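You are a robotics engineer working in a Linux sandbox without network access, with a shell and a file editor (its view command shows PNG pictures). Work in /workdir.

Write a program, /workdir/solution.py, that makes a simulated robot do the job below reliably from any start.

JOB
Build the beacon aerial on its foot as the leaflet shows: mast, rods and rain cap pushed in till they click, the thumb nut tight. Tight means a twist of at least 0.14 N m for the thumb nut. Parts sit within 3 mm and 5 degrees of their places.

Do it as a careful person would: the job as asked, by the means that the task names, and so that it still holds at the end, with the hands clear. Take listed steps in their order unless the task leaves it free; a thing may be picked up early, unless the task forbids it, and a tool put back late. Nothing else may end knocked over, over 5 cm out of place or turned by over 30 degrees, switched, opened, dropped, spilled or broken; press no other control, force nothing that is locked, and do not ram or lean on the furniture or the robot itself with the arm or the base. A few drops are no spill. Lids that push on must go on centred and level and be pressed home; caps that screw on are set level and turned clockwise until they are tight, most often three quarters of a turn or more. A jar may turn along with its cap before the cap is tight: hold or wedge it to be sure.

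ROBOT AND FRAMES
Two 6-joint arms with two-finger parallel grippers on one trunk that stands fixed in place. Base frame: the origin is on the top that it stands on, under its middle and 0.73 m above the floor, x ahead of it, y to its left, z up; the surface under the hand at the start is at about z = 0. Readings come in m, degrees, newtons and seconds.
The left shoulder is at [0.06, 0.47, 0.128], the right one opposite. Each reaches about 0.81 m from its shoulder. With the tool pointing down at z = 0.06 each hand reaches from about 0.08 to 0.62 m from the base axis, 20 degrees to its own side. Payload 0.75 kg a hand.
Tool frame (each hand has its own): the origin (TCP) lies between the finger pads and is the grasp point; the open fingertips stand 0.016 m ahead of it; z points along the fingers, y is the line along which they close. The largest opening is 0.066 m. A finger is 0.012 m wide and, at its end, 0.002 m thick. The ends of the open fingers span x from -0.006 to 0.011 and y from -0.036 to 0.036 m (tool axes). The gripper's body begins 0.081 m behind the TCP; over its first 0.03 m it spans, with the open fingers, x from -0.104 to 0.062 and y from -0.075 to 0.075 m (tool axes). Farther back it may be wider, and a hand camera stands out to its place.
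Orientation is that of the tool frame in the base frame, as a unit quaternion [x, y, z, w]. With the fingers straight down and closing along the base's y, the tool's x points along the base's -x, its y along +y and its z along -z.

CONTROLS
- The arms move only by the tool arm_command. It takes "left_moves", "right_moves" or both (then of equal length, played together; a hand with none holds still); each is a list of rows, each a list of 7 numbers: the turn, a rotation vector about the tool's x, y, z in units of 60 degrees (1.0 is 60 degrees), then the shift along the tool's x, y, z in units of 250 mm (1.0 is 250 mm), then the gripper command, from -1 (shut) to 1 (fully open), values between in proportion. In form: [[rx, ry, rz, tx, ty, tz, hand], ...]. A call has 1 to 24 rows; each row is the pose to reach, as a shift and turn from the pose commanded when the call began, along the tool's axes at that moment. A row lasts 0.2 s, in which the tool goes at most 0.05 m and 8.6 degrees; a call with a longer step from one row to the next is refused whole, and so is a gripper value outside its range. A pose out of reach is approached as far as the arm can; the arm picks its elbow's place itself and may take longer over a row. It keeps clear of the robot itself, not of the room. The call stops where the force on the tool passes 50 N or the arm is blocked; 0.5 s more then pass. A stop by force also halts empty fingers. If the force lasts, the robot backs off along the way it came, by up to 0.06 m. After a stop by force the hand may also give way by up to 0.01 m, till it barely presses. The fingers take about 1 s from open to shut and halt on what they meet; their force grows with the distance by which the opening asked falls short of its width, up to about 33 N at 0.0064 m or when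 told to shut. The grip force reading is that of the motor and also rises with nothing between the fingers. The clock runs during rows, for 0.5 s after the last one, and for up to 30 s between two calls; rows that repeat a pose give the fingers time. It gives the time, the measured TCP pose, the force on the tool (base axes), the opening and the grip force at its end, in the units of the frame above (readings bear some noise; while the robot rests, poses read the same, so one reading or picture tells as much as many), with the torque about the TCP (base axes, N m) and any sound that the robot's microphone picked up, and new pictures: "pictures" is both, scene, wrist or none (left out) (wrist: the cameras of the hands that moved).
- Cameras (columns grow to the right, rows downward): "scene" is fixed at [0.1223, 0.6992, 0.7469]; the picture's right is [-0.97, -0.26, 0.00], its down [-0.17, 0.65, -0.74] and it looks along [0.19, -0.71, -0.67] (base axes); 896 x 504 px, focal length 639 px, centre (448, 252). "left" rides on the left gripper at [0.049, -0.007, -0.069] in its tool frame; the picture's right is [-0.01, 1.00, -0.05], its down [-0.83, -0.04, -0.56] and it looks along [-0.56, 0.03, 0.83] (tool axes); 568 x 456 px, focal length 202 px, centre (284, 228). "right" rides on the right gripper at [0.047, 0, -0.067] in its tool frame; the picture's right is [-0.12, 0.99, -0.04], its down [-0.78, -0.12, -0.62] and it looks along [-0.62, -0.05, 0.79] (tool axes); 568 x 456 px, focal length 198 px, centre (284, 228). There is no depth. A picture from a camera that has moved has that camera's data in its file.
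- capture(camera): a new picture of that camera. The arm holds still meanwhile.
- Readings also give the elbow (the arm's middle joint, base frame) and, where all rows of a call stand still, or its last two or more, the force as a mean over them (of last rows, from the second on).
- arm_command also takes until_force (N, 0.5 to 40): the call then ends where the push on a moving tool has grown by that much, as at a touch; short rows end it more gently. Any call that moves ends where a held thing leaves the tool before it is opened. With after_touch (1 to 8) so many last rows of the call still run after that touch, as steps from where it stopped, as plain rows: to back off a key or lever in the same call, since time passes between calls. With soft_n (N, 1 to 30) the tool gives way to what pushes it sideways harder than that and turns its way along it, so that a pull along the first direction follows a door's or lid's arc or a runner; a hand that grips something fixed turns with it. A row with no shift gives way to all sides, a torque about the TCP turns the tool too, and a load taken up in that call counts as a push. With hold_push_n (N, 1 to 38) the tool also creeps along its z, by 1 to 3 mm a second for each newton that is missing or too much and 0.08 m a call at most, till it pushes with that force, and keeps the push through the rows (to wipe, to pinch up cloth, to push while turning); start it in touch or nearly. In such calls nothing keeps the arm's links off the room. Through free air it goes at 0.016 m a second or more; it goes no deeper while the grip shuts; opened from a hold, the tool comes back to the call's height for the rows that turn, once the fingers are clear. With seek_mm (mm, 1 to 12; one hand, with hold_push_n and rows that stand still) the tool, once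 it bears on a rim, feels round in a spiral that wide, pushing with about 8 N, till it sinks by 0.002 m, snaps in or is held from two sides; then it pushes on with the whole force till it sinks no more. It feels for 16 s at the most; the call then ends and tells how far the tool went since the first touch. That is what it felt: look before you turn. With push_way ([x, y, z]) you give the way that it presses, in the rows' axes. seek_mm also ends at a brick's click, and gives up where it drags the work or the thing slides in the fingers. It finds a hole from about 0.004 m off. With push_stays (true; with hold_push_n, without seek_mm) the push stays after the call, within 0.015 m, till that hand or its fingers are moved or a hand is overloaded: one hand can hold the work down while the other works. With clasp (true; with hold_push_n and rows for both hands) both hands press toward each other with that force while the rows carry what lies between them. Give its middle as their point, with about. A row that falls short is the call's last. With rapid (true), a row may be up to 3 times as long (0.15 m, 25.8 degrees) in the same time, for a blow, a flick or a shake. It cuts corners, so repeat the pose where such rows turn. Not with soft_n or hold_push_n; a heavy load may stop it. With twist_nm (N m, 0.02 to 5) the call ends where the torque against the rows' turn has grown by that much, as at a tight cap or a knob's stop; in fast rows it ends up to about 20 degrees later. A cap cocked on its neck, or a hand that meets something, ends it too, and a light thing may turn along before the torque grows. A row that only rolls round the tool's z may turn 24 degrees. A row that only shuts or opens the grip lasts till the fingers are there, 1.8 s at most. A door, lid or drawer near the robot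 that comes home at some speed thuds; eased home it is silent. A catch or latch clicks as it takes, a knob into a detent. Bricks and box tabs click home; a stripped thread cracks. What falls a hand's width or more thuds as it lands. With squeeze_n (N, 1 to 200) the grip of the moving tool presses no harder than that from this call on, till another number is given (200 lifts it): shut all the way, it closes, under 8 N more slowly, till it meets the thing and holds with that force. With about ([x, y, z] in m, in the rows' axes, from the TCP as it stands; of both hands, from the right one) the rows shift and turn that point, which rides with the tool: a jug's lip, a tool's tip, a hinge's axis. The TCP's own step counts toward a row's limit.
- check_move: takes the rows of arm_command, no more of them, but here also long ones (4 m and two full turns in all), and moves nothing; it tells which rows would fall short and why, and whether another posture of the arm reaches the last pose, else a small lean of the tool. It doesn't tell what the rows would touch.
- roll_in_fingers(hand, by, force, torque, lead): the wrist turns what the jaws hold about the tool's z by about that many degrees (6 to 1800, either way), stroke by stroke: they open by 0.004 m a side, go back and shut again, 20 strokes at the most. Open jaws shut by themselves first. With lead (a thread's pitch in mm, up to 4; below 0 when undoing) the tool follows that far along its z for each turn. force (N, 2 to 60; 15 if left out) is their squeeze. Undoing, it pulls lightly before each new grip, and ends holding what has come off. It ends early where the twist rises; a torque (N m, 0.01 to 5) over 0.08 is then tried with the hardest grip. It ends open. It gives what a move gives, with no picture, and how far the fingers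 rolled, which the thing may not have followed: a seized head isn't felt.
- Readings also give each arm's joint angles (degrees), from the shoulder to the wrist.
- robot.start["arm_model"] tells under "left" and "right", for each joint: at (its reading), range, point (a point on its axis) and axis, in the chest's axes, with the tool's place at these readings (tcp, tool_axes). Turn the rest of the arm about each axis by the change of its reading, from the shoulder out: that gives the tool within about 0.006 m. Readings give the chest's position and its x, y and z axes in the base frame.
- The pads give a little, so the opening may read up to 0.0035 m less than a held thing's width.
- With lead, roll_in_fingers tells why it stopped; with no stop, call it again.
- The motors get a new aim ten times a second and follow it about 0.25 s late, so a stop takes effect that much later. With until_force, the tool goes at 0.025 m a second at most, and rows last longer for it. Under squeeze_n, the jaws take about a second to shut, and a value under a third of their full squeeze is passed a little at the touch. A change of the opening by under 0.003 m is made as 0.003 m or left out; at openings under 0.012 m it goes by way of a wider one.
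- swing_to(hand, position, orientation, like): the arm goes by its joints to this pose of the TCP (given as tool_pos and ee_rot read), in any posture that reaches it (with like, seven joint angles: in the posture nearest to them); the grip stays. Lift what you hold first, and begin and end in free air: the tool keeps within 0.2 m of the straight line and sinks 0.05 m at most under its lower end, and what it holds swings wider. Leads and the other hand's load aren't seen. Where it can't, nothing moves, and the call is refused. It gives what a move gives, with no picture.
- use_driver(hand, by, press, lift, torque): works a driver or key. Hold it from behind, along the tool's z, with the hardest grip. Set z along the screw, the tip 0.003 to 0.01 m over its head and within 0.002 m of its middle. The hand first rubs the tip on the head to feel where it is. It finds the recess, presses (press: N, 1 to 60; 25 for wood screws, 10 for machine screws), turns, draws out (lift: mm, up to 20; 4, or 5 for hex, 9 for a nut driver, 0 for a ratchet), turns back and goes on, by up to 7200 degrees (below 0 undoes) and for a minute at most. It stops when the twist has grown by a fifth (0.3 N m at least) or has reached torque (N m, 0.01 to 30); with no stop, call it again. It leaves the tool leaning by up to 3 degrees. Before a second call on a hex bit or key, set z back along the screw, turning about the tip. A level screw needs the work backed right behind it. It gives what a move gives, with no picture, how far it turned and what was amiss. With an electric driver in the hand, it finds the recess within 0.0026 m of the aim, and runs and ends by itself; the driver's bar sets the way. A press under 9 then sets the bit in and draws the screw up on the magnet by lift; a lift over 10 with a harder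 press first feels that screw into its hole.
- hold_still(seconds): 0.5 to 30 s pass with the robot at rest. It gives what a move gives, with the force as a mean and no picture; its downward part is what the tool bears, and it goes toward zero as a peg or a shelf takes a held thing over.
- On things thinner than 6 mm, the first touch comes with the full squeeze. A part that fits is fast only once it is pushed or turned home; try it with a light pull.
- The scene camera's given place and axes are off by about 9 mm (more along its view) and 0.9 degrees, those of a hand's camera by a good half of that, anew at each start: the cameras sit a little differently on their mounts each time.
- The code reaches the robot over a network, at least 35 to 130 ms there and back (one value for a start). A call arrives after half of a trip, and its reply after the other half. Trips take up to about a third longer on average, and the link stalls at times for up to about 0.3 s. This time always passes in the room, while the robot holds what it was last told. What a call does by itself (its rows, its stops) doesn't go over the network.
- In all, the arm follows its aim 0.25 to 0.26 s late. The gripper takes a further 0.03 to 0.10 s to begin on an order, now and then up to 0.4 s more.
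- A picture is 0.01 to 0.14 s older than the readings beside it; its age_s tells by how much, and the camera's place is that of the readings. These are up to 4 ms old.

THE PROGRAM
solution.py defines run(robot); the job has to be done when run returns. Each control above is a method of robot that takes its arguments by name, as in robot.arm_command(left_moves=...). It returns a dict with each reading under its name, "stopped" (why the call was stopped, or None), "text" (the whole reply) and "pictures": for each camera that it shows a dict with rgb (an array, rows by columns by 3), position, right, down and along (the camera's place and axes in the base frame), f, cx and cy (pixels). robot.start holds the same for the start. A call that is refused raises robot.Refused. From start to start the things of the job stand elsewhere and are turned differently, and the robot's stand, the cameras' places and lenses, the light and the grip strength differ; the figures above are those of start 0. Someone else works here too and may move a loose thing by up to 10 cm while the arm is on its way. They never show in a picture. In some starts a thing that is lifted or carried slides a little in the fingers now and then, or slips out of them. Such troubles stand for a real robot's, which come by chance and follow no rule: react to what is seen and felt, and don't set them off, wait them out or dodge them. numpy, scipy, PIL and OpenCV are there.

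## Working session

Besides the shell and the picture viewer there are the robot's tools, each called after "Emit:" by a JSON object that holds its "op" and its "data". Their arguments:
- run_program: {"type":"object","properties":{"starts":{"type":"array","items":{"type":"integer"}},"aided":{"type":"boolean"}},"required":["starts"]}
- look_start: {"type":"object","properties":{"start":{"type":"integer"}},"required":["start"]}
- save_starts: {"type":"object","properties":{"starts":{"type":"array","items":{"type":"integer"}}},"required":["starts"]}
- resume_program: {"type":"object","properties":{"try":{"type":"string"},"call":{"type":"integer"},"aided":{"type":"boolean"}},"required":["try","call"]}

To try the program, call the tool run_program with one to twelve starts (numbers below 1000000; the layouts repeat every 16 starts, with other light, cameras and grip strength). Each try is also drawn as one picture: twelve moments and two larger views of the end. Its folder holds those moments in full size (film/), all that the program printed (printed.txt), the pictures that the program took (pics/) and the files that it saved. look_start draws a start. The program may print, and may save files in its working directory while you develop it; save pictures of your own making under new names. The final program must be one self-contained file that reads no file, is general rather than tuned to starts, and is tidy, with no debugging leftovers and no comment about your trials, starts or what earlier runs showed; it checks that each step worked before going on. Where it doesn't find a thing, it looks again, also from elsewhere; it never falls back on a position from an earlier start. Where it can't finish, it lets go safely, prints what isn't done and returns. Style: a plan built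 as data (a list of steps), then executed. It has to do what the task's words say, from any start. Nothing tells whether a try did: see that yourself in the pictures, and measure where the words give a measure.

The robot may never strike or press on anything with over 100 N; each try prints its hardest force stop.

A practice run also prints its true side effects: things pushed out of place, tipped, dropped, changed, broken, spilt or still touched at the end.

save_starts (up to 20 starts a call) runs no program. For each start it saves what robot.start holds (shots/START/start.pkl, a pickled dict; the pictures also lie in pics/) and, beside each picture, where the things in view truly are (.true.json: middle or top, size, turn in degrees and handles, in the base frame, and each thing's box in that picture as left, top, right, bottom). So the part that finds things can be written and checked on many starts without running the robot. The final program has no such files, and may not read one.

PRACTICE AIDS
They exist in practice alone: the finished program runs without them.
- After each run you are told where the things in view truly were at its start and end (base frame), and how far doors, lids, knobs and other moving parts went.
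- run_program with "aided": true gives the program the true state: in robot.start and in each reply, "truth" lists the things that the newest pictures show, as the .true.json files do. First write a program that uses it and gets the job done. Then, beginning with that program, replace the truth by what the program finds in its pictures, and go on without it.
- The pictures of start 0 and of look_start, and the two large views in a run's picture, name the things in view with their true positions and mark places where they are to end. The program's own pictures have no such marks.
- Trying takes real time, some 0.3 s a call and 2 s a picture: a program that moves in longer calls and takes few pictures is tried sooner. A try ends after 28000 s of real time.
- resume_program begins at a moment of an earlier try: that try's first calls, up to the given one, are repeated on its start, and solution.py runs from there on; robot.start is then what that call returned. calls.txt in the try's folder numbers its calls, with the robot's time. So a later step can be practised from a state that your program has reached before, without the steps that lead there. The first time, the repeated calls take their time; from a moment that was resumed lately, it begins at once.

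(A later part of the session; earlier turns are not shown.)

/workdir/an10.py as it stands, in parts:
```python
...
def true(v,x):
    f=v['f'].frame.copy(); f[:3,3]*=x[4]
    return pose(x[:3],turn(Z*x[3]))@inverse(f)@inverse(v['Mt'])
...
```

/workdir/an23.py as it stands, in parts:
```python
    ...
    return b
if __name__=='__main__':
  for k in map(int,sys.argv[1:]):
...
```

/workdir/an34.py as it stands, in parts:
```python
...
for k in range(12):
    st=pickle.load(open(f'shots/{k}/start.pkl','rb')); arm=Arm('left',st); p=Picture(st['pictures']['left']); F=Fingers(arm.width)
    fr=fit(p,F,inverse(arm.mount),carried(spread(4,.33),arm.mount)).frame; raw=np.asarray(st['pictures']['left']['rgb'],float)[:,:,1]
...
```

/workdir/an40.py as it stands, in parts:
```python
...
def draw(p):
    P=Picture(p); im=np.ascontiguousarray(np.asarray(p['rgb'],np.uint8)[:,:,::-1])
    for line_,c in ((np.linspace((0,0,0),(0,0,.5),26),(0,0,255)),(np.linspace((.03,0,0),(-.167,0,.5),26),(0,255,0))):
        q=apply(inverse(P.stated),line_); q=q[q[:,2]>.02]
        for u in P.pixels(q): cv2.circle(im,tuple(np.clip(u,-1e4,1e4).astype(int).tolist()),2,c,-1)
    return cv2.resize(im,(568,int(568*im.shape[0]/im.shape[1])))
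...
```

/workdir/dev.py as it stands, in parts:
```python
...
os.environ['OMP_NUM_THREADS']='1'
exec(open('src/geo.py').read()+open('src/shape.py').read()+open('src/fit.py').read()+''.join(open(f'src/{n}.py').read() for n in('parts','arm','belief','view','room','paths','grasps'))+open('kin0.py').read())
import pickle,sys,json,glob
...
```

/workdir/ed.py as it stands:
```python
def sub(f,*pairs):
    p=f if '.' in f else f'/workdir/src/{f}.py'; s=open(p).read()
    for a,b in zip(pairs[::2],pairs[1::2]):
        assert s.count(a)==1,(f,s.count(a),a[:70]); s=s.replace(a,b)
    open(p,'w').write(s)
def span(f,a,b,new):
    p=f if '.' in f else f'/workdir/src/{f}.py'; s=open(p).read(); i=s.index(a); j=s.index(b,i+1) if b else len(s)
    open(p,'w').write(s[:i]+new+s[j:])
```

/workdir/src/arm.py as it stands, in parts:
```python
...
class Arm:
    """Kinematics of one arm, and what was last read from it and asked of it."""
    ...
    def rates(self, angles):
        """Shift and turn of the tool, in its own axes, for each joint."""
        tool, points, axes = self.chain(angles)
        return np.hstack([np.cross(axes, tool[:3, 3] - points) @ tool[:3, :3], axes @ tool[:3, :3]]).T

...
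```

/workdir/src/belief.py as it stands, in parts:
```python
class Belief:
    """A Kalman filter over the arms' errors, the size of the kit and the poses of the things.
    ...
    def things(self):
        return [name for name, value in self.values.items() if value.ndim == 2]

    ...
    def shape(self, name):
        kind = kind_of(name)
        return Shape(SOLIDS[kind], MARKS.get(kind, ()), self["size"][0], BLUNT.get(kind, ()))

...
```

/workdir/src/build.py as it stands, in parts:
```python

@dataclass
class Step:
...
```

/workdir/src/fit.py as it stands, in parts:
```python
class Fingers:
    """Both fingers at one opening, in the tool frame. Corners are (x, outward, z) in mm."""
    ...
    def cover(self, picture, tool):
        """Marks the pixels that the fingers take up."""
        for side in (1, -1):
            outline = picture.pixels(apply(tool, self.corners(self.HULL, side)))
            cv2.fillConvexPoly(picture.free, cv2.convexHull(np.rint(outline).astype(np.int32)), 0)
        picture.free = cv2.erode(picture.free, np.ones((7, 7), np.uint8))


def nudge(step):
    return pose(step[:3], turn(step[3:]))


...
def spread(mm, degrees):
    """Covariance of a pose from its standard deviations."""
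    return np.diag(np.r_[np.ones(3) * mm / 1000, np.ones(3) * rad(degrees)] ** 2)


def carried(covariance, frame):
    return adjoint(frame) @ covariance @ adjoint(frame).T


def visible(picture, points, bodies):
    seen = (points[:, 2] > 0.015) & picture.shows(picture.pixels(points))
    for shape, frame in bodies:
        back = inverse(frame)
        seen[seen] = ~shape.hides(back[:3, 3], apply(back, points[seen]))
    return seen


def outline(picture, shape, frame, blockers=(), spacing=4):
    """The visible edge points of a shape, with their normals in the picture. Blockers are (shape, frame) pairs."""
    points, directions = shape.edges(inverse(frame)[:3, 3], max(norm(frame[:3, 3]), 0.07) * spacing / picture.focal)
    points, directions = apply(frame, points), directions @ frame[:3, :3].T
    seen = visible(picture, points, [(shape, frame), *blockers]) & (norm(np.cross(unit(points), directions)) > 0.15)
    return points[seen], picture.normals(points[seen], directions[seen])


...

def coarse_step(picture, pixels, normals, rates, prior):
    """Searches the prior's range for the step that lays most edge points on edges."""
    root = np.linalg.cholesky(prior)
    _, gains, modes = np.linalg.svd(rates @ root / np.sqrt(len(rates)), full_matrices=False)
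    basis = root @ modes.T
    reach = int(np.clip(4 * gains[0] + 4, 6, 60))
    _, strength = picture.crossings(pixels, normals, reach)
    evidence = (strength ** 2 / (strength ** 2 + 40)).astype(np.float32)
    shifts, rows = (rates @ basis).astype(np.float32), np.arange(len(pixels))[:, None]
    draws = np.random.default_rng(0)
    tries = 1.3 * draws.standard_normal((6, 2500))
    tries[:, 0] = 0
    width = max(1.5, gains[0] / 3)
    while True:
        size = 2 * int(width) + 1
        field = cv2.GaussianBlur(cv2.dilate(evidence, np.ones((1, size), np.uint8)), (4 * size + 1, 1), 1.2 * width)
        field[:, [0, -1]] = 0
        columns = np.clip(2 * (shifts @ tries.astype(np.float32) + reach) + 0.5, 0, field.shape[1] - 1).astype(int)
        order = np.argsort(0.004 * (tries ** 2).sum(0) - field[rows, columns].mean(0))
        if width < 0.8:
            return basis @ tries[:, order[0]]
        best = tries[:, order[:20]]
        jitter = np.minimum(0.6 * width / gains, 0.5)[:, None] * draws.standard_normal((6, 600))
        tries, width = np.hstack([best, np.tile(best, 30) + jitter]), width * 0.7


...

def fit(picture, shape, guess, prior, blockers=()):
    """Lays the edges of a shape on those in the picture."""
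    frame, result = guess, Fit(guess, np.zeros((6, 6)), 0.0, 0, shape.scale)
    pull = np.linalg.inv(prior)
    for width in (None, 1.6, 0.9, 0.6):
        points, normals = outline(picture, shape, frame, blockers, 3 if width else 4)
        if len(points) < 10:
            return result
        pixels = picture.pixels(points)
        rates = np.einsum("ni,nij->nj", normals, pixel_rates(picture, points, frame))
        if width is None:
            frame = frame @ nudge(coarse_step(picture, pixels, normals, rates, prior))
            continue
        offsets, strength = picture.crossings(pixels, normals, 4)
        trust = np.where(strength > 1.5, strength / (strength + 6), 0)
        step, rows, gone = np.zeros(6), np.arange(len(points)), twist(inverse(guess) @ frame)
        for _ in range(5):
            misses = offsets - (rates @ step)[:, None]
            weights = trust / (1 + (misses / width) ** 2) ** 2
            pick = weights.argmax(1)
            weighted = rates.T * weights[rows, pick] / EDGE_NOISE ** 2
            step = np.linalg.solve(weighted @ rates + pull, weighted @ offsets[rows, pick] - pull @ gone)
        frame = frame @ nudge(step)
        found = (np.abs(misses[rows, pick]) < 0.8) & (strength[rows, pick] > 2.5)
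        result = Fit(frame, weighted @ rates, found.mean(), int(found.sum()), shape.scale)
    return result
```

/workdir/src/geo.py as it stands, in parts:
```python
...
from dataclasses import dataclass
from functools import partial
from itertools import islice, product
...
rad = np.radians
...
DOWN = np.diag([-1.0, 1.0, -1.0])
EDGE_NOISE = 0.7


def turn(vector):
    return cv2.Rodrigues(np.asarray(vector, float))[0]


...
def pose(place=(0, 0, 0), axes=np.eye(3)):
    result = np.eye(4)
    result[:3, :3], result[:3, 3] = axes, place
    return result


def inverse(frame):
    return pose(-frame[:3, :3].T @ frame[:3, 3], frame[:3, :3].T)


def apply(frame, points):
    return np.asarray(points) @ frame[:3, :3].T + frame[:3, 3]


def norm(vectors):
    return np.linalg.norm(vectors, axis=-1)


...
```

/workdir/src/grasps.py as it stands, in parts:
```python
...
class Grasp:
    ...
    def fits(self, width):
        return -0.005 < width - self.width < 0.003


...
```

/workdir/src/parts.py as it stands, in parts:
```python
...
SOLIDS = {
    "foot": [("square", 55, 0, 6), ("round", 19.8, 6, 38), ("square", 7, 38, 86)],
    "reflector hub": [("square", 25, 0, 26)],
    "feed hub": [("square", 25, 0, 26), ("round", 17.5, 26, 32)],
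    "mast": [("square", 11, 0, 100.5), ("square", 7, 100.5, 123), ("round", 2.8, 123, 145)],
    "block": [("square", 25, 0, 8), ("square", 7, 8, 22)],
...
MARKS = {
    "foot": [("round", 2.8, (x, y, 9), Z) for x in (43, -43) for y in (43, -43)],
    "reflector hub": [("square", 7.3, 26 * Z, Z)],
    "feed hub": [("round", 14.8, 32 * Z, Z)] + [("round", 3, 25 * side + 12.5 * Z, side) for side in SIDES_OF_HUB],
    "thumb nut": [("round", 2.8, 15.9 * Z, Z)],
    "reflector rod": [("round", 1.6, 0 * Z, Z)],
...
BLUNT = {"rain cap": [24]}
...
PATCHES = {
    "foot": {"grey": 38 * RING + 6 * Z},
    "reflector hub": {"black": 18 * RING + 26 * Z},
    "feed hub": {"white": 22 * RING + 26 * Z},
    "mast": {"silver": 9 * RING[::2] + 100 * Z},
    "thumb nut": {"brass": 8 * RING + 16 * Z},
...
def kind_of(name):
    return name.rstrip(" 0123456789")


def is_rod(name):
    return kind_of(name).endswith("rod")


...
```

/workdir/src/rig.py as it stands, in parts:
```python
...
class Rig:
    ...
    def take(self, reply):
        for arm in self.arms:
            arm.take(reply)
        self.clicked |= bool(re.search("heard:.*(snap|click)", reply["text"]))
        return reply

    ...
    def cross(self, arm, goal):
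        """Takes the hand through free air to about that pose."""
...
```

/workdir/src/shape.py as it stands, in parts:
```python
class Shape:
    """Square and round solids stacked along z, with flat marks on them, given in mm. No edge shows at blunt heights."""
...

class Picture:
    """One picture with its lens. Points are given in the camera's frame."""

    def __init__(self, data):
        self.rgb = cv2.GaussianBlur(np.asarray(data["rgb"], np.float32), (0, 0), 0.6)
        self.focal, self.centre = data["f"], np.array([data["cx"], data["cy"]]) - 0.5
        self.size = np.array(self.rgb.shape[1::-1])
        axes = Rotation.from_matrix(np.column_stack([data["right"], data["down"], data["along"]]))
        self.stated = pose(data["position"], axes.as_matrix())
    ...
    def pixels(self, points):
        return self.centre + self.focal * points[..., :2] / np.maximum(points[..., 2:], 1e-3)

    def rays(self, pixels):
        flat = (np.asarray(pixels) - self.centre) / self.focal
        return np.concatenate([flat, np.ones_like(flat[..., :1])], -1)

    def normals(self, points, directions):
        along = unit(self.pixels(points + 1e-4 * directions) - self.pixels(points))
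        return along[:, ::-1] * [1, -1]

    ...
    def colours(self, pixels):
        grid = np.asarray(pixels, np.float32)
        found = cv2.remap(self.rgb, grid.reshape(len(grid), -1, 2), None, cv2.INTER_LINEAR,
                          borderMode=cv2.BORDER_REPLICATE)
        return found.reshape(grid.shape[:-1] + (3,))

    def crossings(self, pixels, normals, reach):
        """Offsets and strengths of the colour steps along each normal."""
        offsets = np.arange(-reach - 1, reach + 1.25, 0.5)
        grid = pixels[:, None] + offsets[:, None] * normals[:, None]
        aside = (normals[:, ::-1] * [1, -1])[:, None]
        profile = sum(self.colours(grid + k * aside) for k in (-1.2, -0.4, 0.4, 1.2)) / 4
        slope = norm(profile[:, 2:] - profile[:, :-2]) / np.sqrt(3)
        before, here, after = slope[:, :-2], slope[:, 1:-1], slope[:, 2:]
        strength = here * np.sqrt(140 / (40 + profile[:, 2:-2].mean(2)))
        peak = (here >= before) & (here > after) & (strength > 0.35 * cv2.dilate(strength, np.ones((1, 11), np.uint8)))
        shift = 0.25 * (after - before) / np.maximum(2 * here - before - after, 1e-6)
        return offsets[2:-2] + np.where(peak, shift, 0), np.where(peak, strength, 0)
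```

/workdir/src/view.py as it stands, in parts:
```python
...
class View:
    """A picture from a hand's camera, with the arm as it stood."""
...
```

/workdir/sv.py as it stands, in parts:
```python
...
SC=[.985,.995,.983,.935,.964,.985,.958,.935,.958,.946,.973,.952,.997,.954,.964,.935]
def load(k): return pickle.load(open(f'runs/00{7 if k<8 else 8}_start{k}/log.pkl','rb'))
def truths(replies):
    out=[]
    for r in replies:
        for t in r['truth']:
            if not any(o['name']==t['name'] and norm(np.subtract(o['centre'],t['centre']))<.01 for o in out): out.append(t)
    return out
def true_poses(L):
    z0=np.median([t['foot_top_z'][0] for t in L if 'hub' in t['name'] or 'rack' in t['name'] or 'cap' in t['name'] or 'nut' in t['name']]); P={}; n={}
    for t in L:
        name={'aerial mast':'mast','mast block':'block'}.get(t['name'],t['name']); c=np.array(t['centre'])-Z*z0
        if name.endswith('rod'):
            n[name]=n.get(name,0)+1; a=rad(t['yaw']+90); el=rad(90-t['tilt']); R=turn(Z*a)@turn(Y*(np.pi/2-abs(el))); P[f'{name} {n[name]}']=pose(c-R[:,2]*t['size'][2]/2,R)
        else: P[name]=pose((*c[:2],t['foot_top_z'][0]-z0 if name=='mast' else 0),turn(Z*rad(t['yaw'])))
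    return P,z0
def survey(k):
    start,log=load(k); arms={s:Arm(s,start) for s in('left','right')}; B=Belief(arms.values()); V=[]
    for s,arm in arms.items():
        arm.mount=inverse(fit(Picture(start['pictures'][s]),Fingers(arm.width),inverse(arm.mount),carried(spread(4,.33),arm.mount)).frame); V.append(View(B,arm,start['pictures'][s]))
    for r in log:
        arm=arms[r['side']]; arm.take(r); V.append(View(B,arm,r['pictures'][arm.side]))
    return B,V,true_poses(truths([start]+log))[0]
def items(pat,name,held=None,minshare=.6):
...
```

View /workdir/v/a.png

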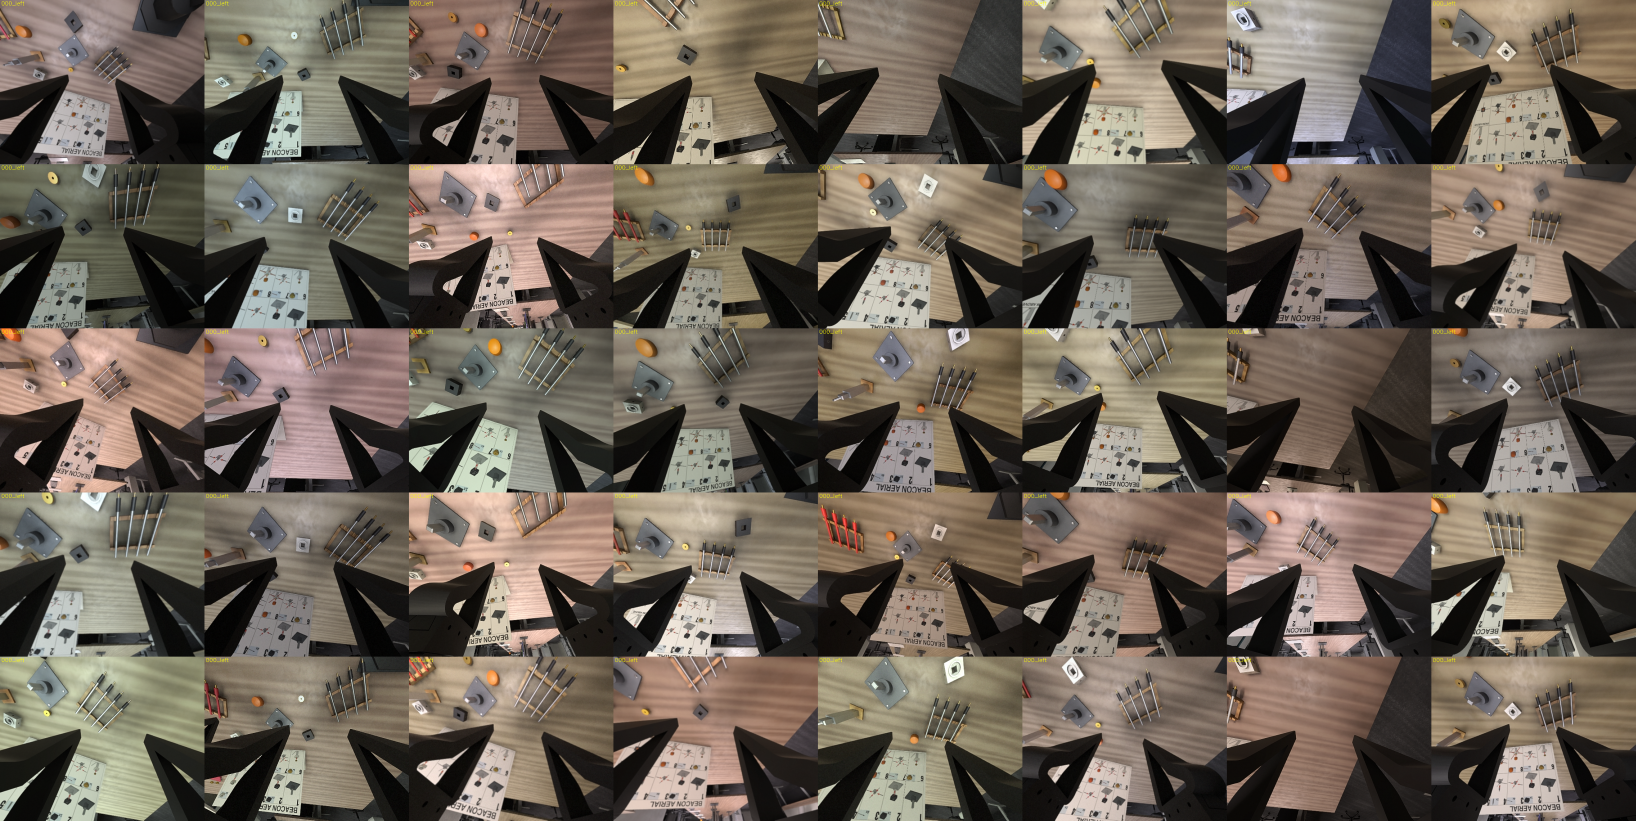

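```bash
cd /workdir && cp -r src old/src_025 && sed -n '30,40p' sv.py && cat > an42.py <<'E'
exec(open('sv.py').read())
import time
from functools import cached_property
SLANTS=8
def edge_gaps(self):
    tones=23.7*np.sqrt(self.rgb+40)
    dx,dy=(cv2.Sobel(tones,-1,*o,scale=1/8) for o in((1,0),(0,1)))
    xx,xy,yy=((a*b).mean(2) for a,b in((dx,dx),(dx,dy),(dy,dy)))
    strength,angle=np.sqrt(xx+yy),np.arctan2(2*xy,xx-yy)/2
    edges=cv2.Canny(*(np.int16(100*strength*f(angle)) for f in(np.cos,np.sin)),LO*100,HI*100,L2gradient=True)>0
    edges&=(strength>.35*cv2.dilate(strength,np.ones((5,5))))&(self.free>0)
    return np.array([cv2.distanceTransform(np.uint8(~edges|(np.abs(np.sin(angle-np.pi*k/SLANTS))>TOL)),cv2.DIST_L2,3) for k in range(SLANTS)])
LO,HI,TOL,N0,KEEP,PEN=2.5,4,.36,3000,30,.004
def coarse2(picture,points,normals,rates,frame,prior):
    if not hasattr(picture,'gaps'): picture.gaps=edge_gaps(picture)
    root=np.linalg.cholesky(prior); _,gains,modes=np.linalg.svd(rates@root/np.sqrt(len(rates)),full_matrices=False); basis=root@modes.T
    slants=np.rint(np.arctan2(normals[:,1],normals[:,0])/np.pi*SLANTS).astype(int)%SLANTS
    own=apply(inverse(frame),points); moves=np.float32([(m[:3]+np.cross(m[3:],own))@frame[:3,:3].T for m in basis.T]).reshape(6,-1)
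    draws=np.random.default_rng(0); tries=np.vstack([np.zeros(6),1.3*draws.standard_normal((N0,6))]); width=max(1.5,gains[0]/4)
    while True:
        px=picture.pixels((np.float32(tries)@moves).reshape(len(tries),-1,3)+np.float32(points))
        c,r=np.moveaxis(np.clip(px+.5,0,picture.size-1).astype(int),-1,0)
        order=np.argsort(PEN*(tries**2).sum(1)-(1/(1+(picture.gaps[slants,r,c]/width)**2)).mean(1))
        if width<1.2: return basis@tries[order[0]]
        best=tries[order[:KEEP]]
        tries,width=np.vstack([best,np.repeat(best,25,0)+np.minimum(.6*width/gains,.5)*draws.standard_normal((25*KEEP,6))]),width*.75
src=open('src/fit.py').read(); src=src[src.index('def fit('):].replace('def fit(','def fit2(').replace('coarse_step(picture, pixels, normals, rates, prior)','coarse2(picture,points,normals,rates,frame,prior)'); exec(src)
def cases(stride):
    out=[]
    for f in sorted(glob.glob('runs/02[45]_start*/v0*.pkl'))[::stride]:
        r=pickle.load(open(f,'rb'))
        for n,ft in r['fits'].items():
            if ft['share']>.76: out.append((f,n))
    return out
def bench(fits,stride=5,part=0):
    R={}; rng=np.random.default_rng(1); T={k:0 for k in fits}
    for f,n in cases(stride):
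        r=pickle.load(open(f,'rb')); ft=r['fits'][n]; k=kind_of(n); p=Picture(r['data']); Fingers(r['width']).cover(p,inverse(r['mount']))
        sh=Shape(SOLIDS[k],MARKS.get(k,()),ft['size'],BLUNT.get(k,())); bl=[]
        for so,fr in ft['blockers']: s=Shape([]); s.solids=so; bl.append((s,fr))
        for j,(err,pr) in enumerate(((1.5,2),(3,4),(6,9))):
            g=ft['frame']@nudge(rng.standard_normal(6)*np.r_[[err/1000]*3,[rad(err*(.6 if is_rod(n) else 1))]*3])
            for key,F in fits.items():
                t=time.time(); o=F(p,sh,g,spread(pr,1.4*pr),bl); T[key]+=time.time()-t
                c=np.array([0,0,sh.solids[0][3]]); ok=norm(apply(o.frame,c)-apply(ft['frame'],c))<.002 or o.share>ft['share']-.04 and norm(apply(o.frame,c)-apply(ft['frame'],c))<.006
                R.setdefault((k,r['holds']==n),{}).setdefault((key,j),[]).append(ok)
    for k,v in sorted(R.items()): print('%-24s n=%3d'%(k,len(list(v.values())[0])),*['| %s %s'%(key,' '.join('%.2f'%np.mean(v[key,j]) for j in range(3))) for key in fits])
    print('all',*['| %s %s %.0fs'%(key,' '.join('%.3f'%np.mean(sum((v[key,j] for v in R.values()),[])) for j in range(3)),T[key]) for key in fits])
if __name__=='__main__': bench({'old':fit,'new':fit2})
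E
time python3 an42.py
```

```text
        for n,ft in r['fits'].items():
            if kind_of(n)==name and ft['share']>minshare and (held is None or (r['holds']==n)==held):
                p=Picture(r['data']); Fingers(r['width']).cover(p,inverse(r['mount'])); bl=[]
                for so,fr in ft['blockers']: sh=Shape([]); sh.solids=so; bl.append((sh,fr))
                out.append(dict(p=p,frame=ft['frame'].copy(),f=f,frame0=ft['frame'].copy(),cam=r['camera'],blockers=bl,mount=r['mount'],size=ft['size'],r=r,name=n))
    return out
('dipole rod', False)    n= 15 | old 1.00 0.93 0.60 | new 1.00 1.00 1.00
('dipole rod', True)     n= 23 | old 1.00 0.74 0.57 | new 1.00 0.96 0.74
('feed hub', False)      n= 37 | old 1.00 0.92 0.49 | new 1.00 1.00 0.84
('feed hub', True)       n=  5 | old 1.00 1.00 0.40 | new 1.00 1.00 1.00
('foot', False)          n= 10 | old 1.00 0.90 0.20 | new 1.00 0.90 0.50
('mast', False)          n= 11 | old 0.82 0.55 0.27 | new 0.91 0.82 0.73
('mast', True)           n=  5 | old 1.00 1.00 0.20 | new 1.00 1.00 0.20
('rain cap', False)      n=  4 | old 1.00 1.00 0.50 | new 1.00 1.00 1.00
('rain cap', True)       n=  3 | old 1.00 1.00 0.67 | new 1.00 1.00 0.67
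('reflector hub', False) n= 29 | old 0.97 0.72 0.48 | new 0.97 0.93 0.69
('reflector hub', True)  n=  6 | old 1.00 1.00 0.33 | new 1.00 1.00 0.67
('reflector rod', False) n= 11 | old 1.00 1.00 0.64 | new 1.00 0.82 0.91
('reflector rod', True)  n= 21 | old 1.00 0.81 0.38 | new 1.00 1.00 0.81
('thumb nut', False)     n=  5 | old 1.00 0.60 0.80 | new 1.00 0.60 0.80
('thumb nut', True)      n=  5 | old 1.00 1.00 1.00 | new 1.00 1.00 0.60
all | old 0.984 0.842 0.484 8s | new 0.989 0.947 0.768 22s
real	0m31.251s
user	0m30.060s
sys	0m1.239s
```

```bash
cd /workdir && cat > an43.py <<'E'
__name__='x'; exec(open('an42.py').read())
def make(N0=3000,KEEP=30,KIDS=25,cool=.75,w0=4,twice=False,de=0,jit=.6,pen=.004,wend=1.2,sig=1.3,M=70):
    def coarse(picture,points,normals,rates,frame,prior):
        if not hasattr(picture,'gaps'): picture.gaps=edge_gaps(picture)
        root=np.linalg.cholesky(prior); _,gains,modes=np.linalg.svd(rates@root/np.sqrt(len(rates)),full_matrices=False); basis=root@modes.T
        st=len(points)//M+1; points,normals=points[::st],normals[::st]
        slants=np.rint(np.arctan2(normals[:,1],normals[:,0])/np.pi*SLANTS).astype(int)%SLANTS
        own=apply(inverse(frame),points); moves=np.float32([(m[:3]+np.cross(m[3:],own))@frame[:3,:3].T for m in basis.T]).reshape(6,-1)
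        draws=np.random.default_rng(0); tries=np.vstack([np.zeros(6),sig*draws.standard_normal((N0,6))]); width=max(1.5,gains[0]/w0)
        while True:
            px=picture.pixels((np.float32(tries)@moves).reshape(len(tries),-1,3)+np.float32(points))
            c,r=np.moveaxis(np.clip(px+.5,0,picture.size-1).astype(int),-1,0)
            order=np.argsort(pen*(tries**2).sum(1)-(1/(1+(picture.gaps[slants,r,c]/width)**2)).mean(1))
            if width<wend: return basis@tries[order[0]]
            best=tries[order[:KEEP]]; n=KIDS*KEEP
            kids=np.repeat(best,KIDS,0)+np.minimum(jit*width/gains,.5)*draws.standard_normal((n,6))
            if de: kids+=de*(draws.random((n,1))<.5)*(draws.choice(best,n)-draws.choice(best,n))
            tries,width=np.vstack([best,kids]),width*cool
    g=dict(globals(),coarse2=coarse); exec(src.replace('(None, 1.6','(None, None, 1.6') if twice else src,g); return g['fit2']
def bench2(fits,stride=4):
    import io,contextlib; b=io.StringIO()
    with contextlib.redirect_stdout(b): bench(fits,stride)
    print(b.getvalue().split('\n')[-2].replace('|','\n'))
if len(sys.argv)>1: bench2({a:eval('make(%s)'%a) for a in sys.argv[1:]})
E
(python3 an43.py "" "twice=1" "cool=.87" "de=.6" "w0=7,cool=.85" > v/p1.txt & python3 an43.py "KEEP=100,KIDS=12,cool=.85" "jit=1,cool=.85" "sig=1" "pen=.01" "w0=2.5" > v/p2.txt; wait); cat v/p1.txt v/p2.txt
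```

```text
all 
  0.965 0.926 0.771 20s 
 twice=1 0.970 0.939 0.810 21s 
 cool=.87 0.987 0.948 0.779 15s 
 de=.6 0.978 0.922 0.749 13s 
 w0=7,cool=.85 0.987 0.918 0.753 13s
all 
 KEEP=100,KIDS=12,cool=.85 0.983 0.944 0.818 25s 
 jit=1,cool=.85 0.987 0.913 0.771 14s 
 sig=1 0.978 0.944 0.801 12s 
 pen=.01 0.970 0.935 0.779 12s 
 w0=2.5 0.983 0.935 0.805 13s
```

```bash
cd /workdir && python3 - <<'E'
from ed import *
sub('an42.py',"                R.setdefault(","                if not ok and SHOW is not None and len(SHOW)<20: c=p.pixels(outline(p,sh,ft['frame'],bl)[0]).mean(0); im=draw(p,[(p.pixels(outline(p,sh,fr,bl)[0]),col) for fr,col in((g,(255,0,0)),(o.frame,(0,0,255)))],1.7,crop=(np.clip(c[0]-100,0,367),np.clip(c[1]-100,0,255),200,200)); cv2.putText(im,'%d %.2f %.2f'%(j,o.share,ft['share']),(3,14),0,.5,(0,255,255)); SHOW.append(im)\n                R.setdefault(","SLANTS=8","SLANTS=8; SHOW=None")
E
cat > an44.py <<'E'
exec(open('an43.py').read()); SHOW=[]
bench2({'x':make(twice=1,cool=.85,KEEP=80,KIDS=12,sig=1.1,w0=3)})
SHOW+=[SHOW[0]*0]*(20-len(SHOW)); cv2.imwrite('v/a.png',np.vstack([np.hstack(SHOW[i:i+5]) for i in range(0,20,5)]))
E
rm -f v/a.png; python3 an44.py
```

```text
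all 
 x 0.978 0.957 0.857 38s
```

View /workdir/v/a.png

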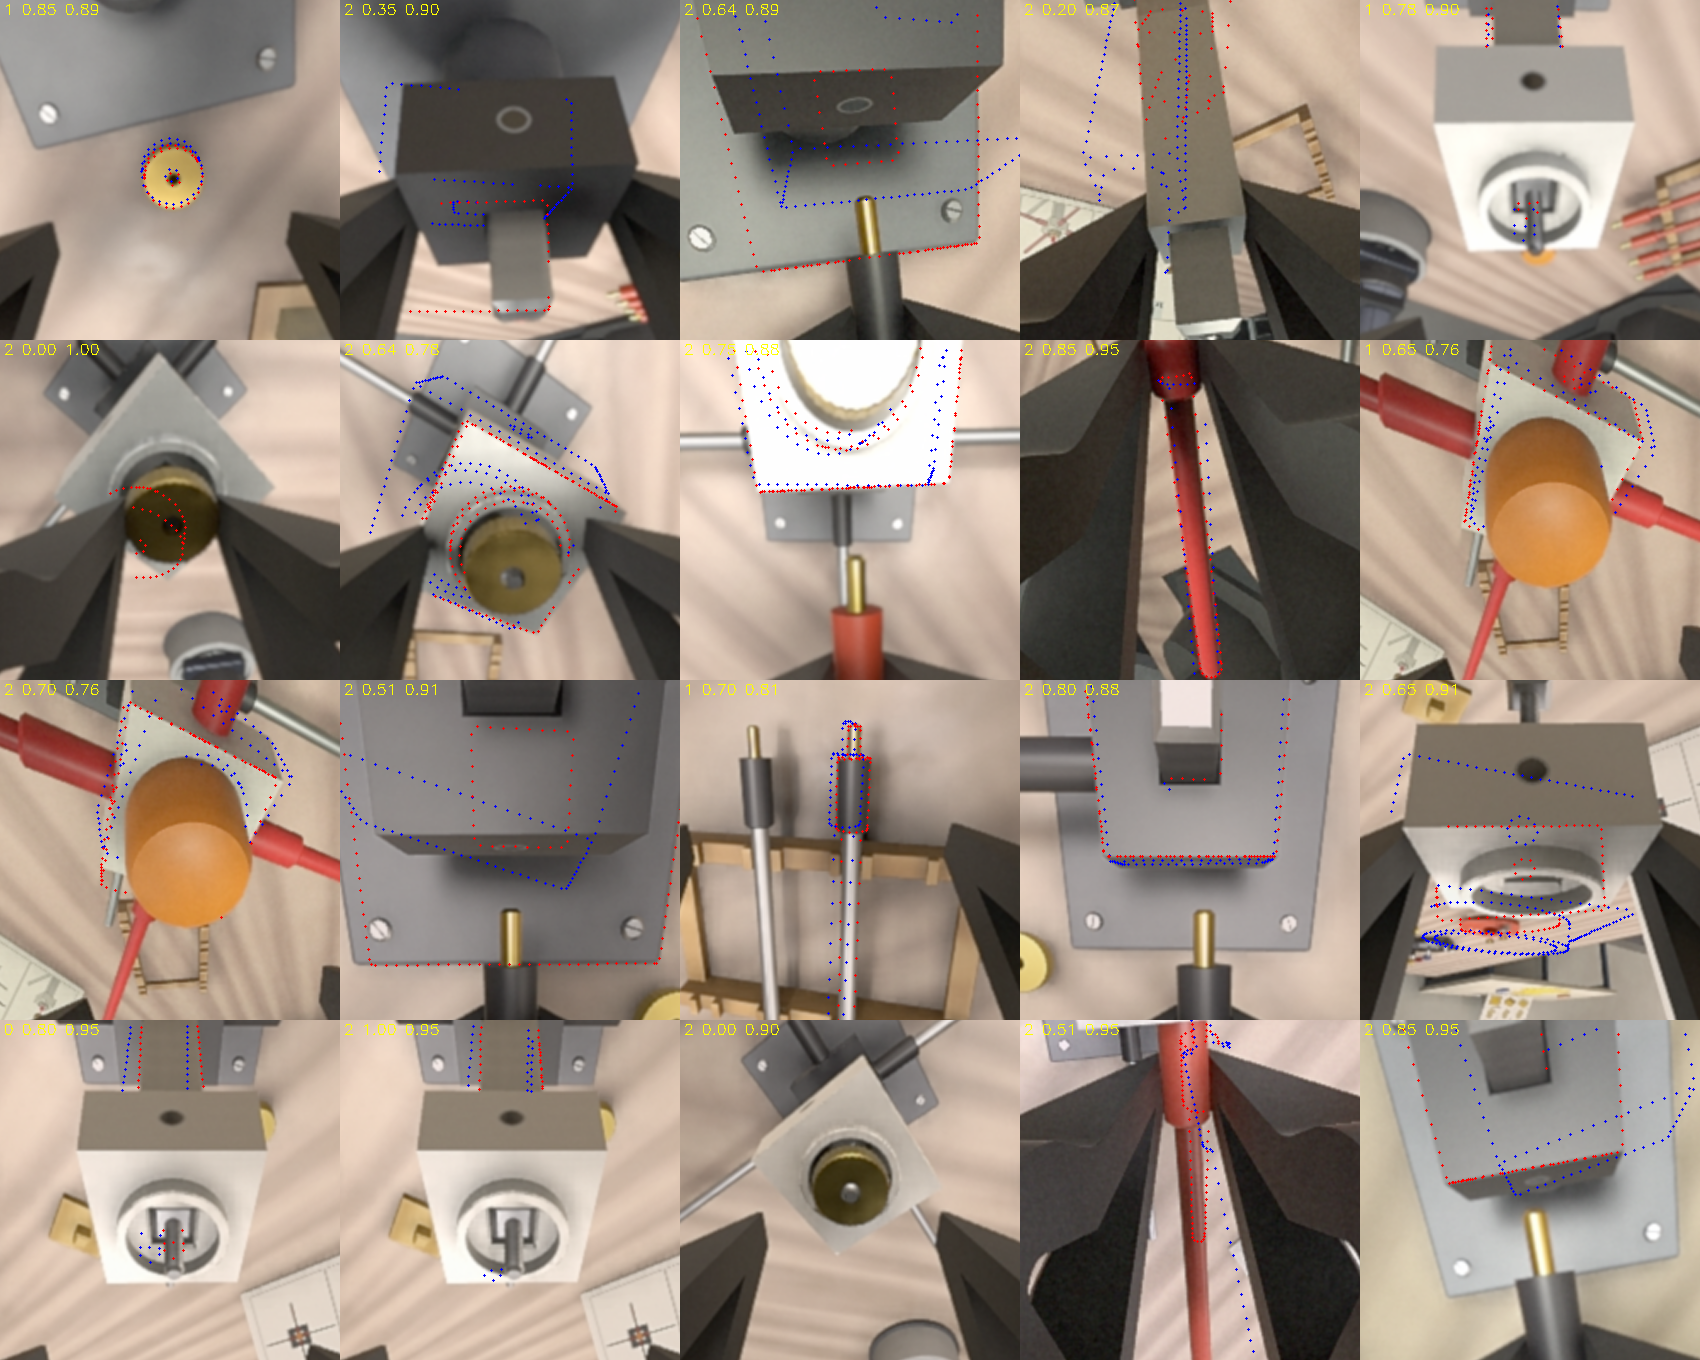

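```bash
cd /workdir && python3 - <<'E'
from ed import *
span('fit','def coarse_step','@dataclass','''def coarse_step(picture, points, normals, rates, frame, prior):
    """Searches the prior's range for the step that lays most edge points on edges of their own slant."""
    root = np.linalg.cholesky(prior)
    _, gains, modes = np.linalg.svd(rates @ root / np.sqrt(len(rates)), full_matrices=False)
    steps, some = modes @ root.T, slice(None, None, len(points) // 70 + 1)
    points, slants = np.float32(points[some]), slant_of(normals[some])
    own = apply(inverse(frame), points)
    moves = np.float32([(step[:3] + np.cross(step[3:], own)) @ frame[:3, :3].T for step in steps])
    draws, width = np.random.default_rng(0), max(1.5, gains[0] / 3)
    kept = int(np.clip(6 * gains[0], 20, 80))
    tries = np.vstack([np.zeros(6), 1.1 * draws.standard_normal((40 * kept, 6))])
    while True:
        gaps = picture.gaps(picture.pixels(points + np.tensordot(np.float32(tries), moves, 1)), slants)
        best = tries[np.argsort(0.004 * (tries ** 2).sum(1) - (1 / (1 + (gaps / width) ** 2)).mean(1))[:kept]]
        if width < 1.2:
            return best[0] @ steps
        jitter = np.minimum(0.6 * width / gains, 0.5) * draws.standard_normal((12 * kept, 6))
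        tries, width = np.vstack([best, np.repeat(best, 12, 0) + jitter]), 0.85 * width


''')
sub('fit','''    for width in (None, 1.6, 0.9, 0.6):''','''    for width in (None, None, 1.6, 0.9, 0.6):''','coarse_step(picture, pixels, normals, rates, prior))','coarse_step(picture, points, normals, rates, frame, prior))',
'''        pixels = picture.pixels(points)
        rates = np.einsum''','''        rates = np.einsum''','picture.crossings(pixels, normals, 4)','picture.crossings(picture.pixels(points), normals, 4)')
sub('shape','''class Picture:''','''def slant_of(normals):
    return np.rint(np.arctan2(normals[..., 1], normals[..., 0]) * SLANTS / np.pi).astype(int) % SLANTS


class Picture:''','''    def rays(self, pixels):
        flat = (np.asarray(pixels) - self.centre) / self.focal
        return np.concatenate([flat, np.ones_like(flat[..., :1])], -1)

''','','''    def crossings(self''','''    @cached_property
    def edge_distances(self):
        """For each slant, how far each pixel is from an edge of about that slant."""
        slopes = [cv2.Sobel(24 * np.sqrt(self.rgb + 40), -1, *order, scale=1 / 8) for order in ((1, 0), (0, 1))]
        xx, xy, yy = ((slopes[i] * slopes[j]).mean(2) for i, j in ((0, 0), (0, 1), (1, 1)))
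        strength, angle = np.sqrt(xx + yy), np.arctan2(2 * xy, xx - yy) / 2
        edges = cv2.Canny(*(np.int16(100 * strength * part(angle)) for part in (np.cos, np.sin)), 250, 400, L2gradient=True)
        edges = (edges > 0) & (self.free > 0) & (strength > 0.35 * cv2.dilate(strength, np.ones((5, 5))))
        return np.array([cv2.distanceTransform(np.uint8(~edges | (np.abs(np.sin(angle - slant)) > 0.36)), cv2.DIST_L2, 3)
                         for slant in np.float32(np.arange(SLANTS) * np.pi / SLANTS)])

    def gaps(self, pixels, slants):
        spot = np.clip(pixels + 0.5, 0, self.size - 1).astype(int)
        return self.edge_distances[slants, spot[..., 1], spot[..., 0]]

    def crossings(self''')
sub('geo','from functools import partial','from functools import cached_property, partial','EDGE_NOISE = 0.7\n','EDGE_NOISE = 0.7\nSLANTS = 8\n')
E
cat > lab.py <<'E'
exec(open('sv.py').read())
class Scene:
    def __init__(s,bodies): s.b=bodies; s.scale=1
    def edges(s,eye,step):
        o=[]
        for sh,f in s.b:
            e=apply(inverse(f),eye); p,d=sh.edges(e,.005); k=~sh.hides(e,p); o.append((apply(f,p[k]),d[k]@f[:3,:3].T))
        return [np.vstack(c) for c in zip(*o)]
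    def hides(s,eye,pts): return np.zeros(len(pts),bool)
def rigid(A,B):
    a,b=A-A.mean(0),B-B.mean(0); t=np.arctan2((a[:,0]*b[:,1]-a[:,1]*b[:,0]).sum(),(a[:,:2]*b[:,:2]).sum()); R=turn(Z*t); return pose((B.mean(0)-R@A.mean(0))*[1,1,0],R)
def label(k,start,replies,L):
    P,z0=true_poses(L); s0,l0=load(k%16); P0=true_poses(truths([s0]+l0))[0]
    ns=[n for n in P if n in P0 and not is_rod(n) and (n in SOLIDS or 'rack' in n)]; T=rigid(*[np.array([q[n][:3,3] for n in ns]) for q in(P0,P)])
    P={n:T@P0[n] for n in P0 if kind_of(n) in PATCHES}; foot=T@pickle.load(open(f'v/B{k%16}.pkl','rb'))['values']['foot']
    arms={s:Arm(s,start) for s in('left','right')}; B=Belief(arms.values()); B.values['size'][:]=SC[k%16]; out=[]
    for s,arm in arms.items(): arm.mount=inverse(fit(Picture(start['pictures'][s]),Fingers(arm.width),inverse(arm.mount),carried(spread(4,.33),arm.mount)).frame)
    for r,s in replies:
        arm=arms[s]; arm.take(r); v=View(B,arm,r['pictures'][s]); cam=pose(-z0*Z)@v.camera
        f=fit(v.picture,Scene([(B.shape(n),P[n]) for n in P]+[(B.shape('foot'),foot)]),inverse(cam),carried(spread(7,2.5),cam@pose(-.1*Z)))
        if f.share<.5 or f.count<60: continue
        th={}
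        for n,pl in [*P.items(),('foot',foot)]:
            g=f.frame@pl; vis=visible(v.picture,apply(g,B.shape(n).edges(X,.005)[0]),[(B.shape(m),f.frame@P[m]) for m in P if m!=n and not is_rod(m)]).mean()
            ft=fit(v.picture,B.shape(n),g,spread(1,.7)) if vis>.5 else None
            th[n]=dict(place=pl,frame=ft.frame if ft else g,vis=vis,share=ft.share if ft else 0)
        out.append(dict(k=k,side=s,data=r['pictures'][s],mount=arm.mount,width=arm.width,cam=inverse(f.frame),cam0=v.camera,things=th,share=f.share))
    print(k,len(out),'/',len(replies),end='; ',flush=True); return out
out=[]
if sys.argv[1]=='a':
    for k in range(16):
        start,log=load(k); out+=label(k,start,[(start,'left'),(start,'right')]+[(r,r['side']) for r in log],truths([start]+log))
else:
    for k in sorted(map(int,os.listdir('shots'))):
        if k<16: continue
        start=pickle.load(open(f'shots/{k}/start.pkl','rb')); L=truths([{'truth':json.load(open(f))['things']} for f in glob.glob(f'shots/{k}/pics/*.true.json')])
        out+=label(k,start,[(start,'left'),(start,'right')],L)
pickle.dump(out,open(f'v/lab_{sys.argv[1]}.pkl','wb'))
E
(python3 lab.py a > v/p1.txt 2>&1 & python3 lab.py b > v/p2.txt 2>&1; wait); cat v/p1.txt v/p2.txt
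```

```text
0 12 / 12; 1 11 / 12; 2 12 / 12; 3 11 / 12; 4 12 / 12; 5 11 / 12; 6 12 / 12; 7 12 / 12; 8 12 / 12; 9 12 / 12; 10 12 / 12; 11 12 / 12; 12 12 / 12; 13 12 / 12; 14 12 / 12; 15 12 / 12; 16 2 / 2; 17 2 / 2; 25 2 / 2; 28 2 / 2; 32 2 / 2; 44 2 / 2; 100 2 / 2; 101 2 / 2; 102 2 / 2; 103 2 / 2; 104 1 / 2; 105 2 / 2; 106 2 / 2; 107 2 / 2; 108 2 / 2; 109 2 / 2; 110 2 / 2; 111 2 / 2; 112 2 / 2; 113 2 / 2; 114 2 / 2; 115 1 / 2; 116 2 / 2; 117 2 / 2; 118 2 / 2; 119 2 / 2; 120 2 / 2; 121 2 / 2; 122 2 / 2; 123 2 / 2; 124 1 / 2; 125 2 / 2; 126 2 / 2; 127 2 / 2; 128 2 / 2; 129 2 / 2; 130 2 / 2; 131 1 / 2; 132 2 / 2; 133 2 / 2; 134 2 / 2; 135 2 / 2; 136 2 / 2; 137 2 / 2; 138 2 / 2; 139 2 / 2; 
```

```bash
cd /workdir && cat > lb.py <<'E'
exec(open('sv.py').read())
import time
from types import SimpleNamespace as NS
class FB(Belief):
    def __init__(s,cam,size): s.values={'size':np.array([size])}; s.cam=cam
    def camera(s,arm): return s.cam
def labelled(part=None,noise=0):
    L=pickle.load(open('v/lab_a.pkl','rb'))+pickle.load(open('v/lab_b.pkl','rb')); rng=np.random.default_rng(0)
    for i,l in enumerate(L):
        e=nudge(rng.standard_normal(6)*np.r_[[.002]*3,[rad(.7)]*3]*noise)
        if part is None or i%part[1]==part[0]:
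            v=View(FB(l['cam']@e,SC[l['k']%16]),NS(mount=l['mount'],width=l['width']),l['data']); v.things=l['things']; v.k=l['k']; v.i=i; yield v
E
cat > an45.py <<'E'
exec(open('lb.py').read())
S={};T={};G={}
for v in labelled():
    for n,t in v.things.items():
        k=kind_of(n); d=norm(t['frame'][:3,3])
        if t['vis']>.85 and d<.45:
            S.setdefault(k,[]).append(t['share'])
            pat=dict(PATCHES[k])
            if k=='reflector rod': pat['shaft']=np.outer([45,50,70,80,90],Z)
            for c,sp in pat.items():
                r,g,b=np.log((v.picture.colours(v.picture.pixels(apply(t['frame'],sp*v.belief.mm)))+4)/(v.wood+4)).T; T.setdefault((k,c),[]).append(np.median([np.maximum(r,b),r-g,g-b],1))
            c=v.picture.pixels(apply(t['frame'],Z*{'mast':.07}.get(k,.04 if is_rod(k) else .012))); w={'mast':170,'thumb nut':40}.get(k,80)
            G.setdefault(k,[]).append((t['share'],cv2.resize(cv2.getRectSubPix(np.uint8(np.clip(v.picture.rgb/v.wood*130,0,255))[:,:,::-1].copy(),(w,w),tuple(c)),(120,120),interpolation=cv2.INTER_CUBIC)))
for k,s in S.items(): print(k,len(s),np.percentile(s,[1,5,25,50,90]))
for k,s in T.items(): print(k,*np.percentile(s,[1,5,50,95,99],0).T)
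rows=[]
for k,g in G.items():
    if k=='foot': continue
    g.sort(key=lambda x:x[0]); rows.append(np.hstack([g[int(i)][1] for i in np.linspace(0,1,14)**2*(len(g)-1)]))
cv2.imwrite('v/a.png',np.vstack(rows))
E
rm -f v/a.png; python3 an45.py
```

```text
feed hub 107 [0.6  0.65 0.73 0.79 0.86]
reflector rod 388 [0.38 0.52 0.64 0.7  0.8 ]
thumb nut 126 [0.22 0.3  0.68 0.79 0.97]
rain cap 124 [0.23 0.57 0.96 0.98 1.  ]
foot 161 [0.68 0.75 0.82 0.87 0.93]
mast 98 [0.68 0.71 0.77 0.84 0.92]
reflector hub 83 [0.72 0.87 0.91 0.94 0.99]
dipole rod 243 [0.47 0.57 0.7  0.79 0.91]
('feed hub', 'white') [0.25 0.34 0.6  0.8  0.82] [-0.16 -0.15 -0.1  -0.06 -0.06] [-0.23 -0.21 -0.13 -0.04 -0.03]
('reflector rod', 'black') [-1.19 -0.85 -0.44 -0.1  -0.01] [-0.17 -0.15 -0.1  -0.05 -0.  ] [-0.29 -0.23 -0.16 -0.07 -0.06]
('reflector rod', 'plug') [-0.84 -0.46  0.12  0.4   0.58] [-0.1  -0.07  0.    0.11  0.14] [-0.12 -0.03  0.2   0.45  0.5 ]
('reflector rod', 'shaft') [-0.44 -0.01  0.42  0.68  0.76] [-0.18 -0.15 -0.11 -0.03  0.01] [-0.26 -0.22 -0.14 -0.06 -0.02]
('thumb nut', 'brass') [-0.44 -0.19  0.32  0.67  0.88] [-0.16 -0.13  0.05  0.16  0.21] [-0.14 -0.01  0.45  0.77  0.83]
('rain cap', 'orange') [-0.04  0.2   0.39  0.6   0.67] [0.19 0.25 0.36 0.48 0.54] [0.19 0.25 0.46 0.92 1.07]
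('foot', 'grey') [-0.31 -0.21  0.04  0.25  0.34] [-0.21 -0.18 -0.13 -0.09 -0.08] [-0.28 -0.26 -0.18 -0.09 -0.09]
('mast', 'silver') [-0.43 -0.32  0.03  0.51  0.64] [-0.18 -0.15 -0.09 -0.05 -0.03] [-0.23 -0.2  -0.11 -0.04 -0.03]
('reflector hub', 'black') [-0.82 -0.68 -0.4  -0.15 -0.03] [-0.16 -0.15 -0.11 -0.06 -0.04] [-0.23 -0.22 -0.13 -0.08 -0.07]
('dipole rod', 'red') [-0.11 -0.05  0.21  0.41  0.45] [0.44 0.48 0.69 0.9  0.99] [-0.36 -0.32 -0.08  0.19  0.26]
('dipole rod', 'plug') [-0.41 -0.21  0.13  0.38  0.45] [-0.11 -0.09 -0.03  0.09  0.53] [-0.09  0.    0.16  0.39  0.46]
```

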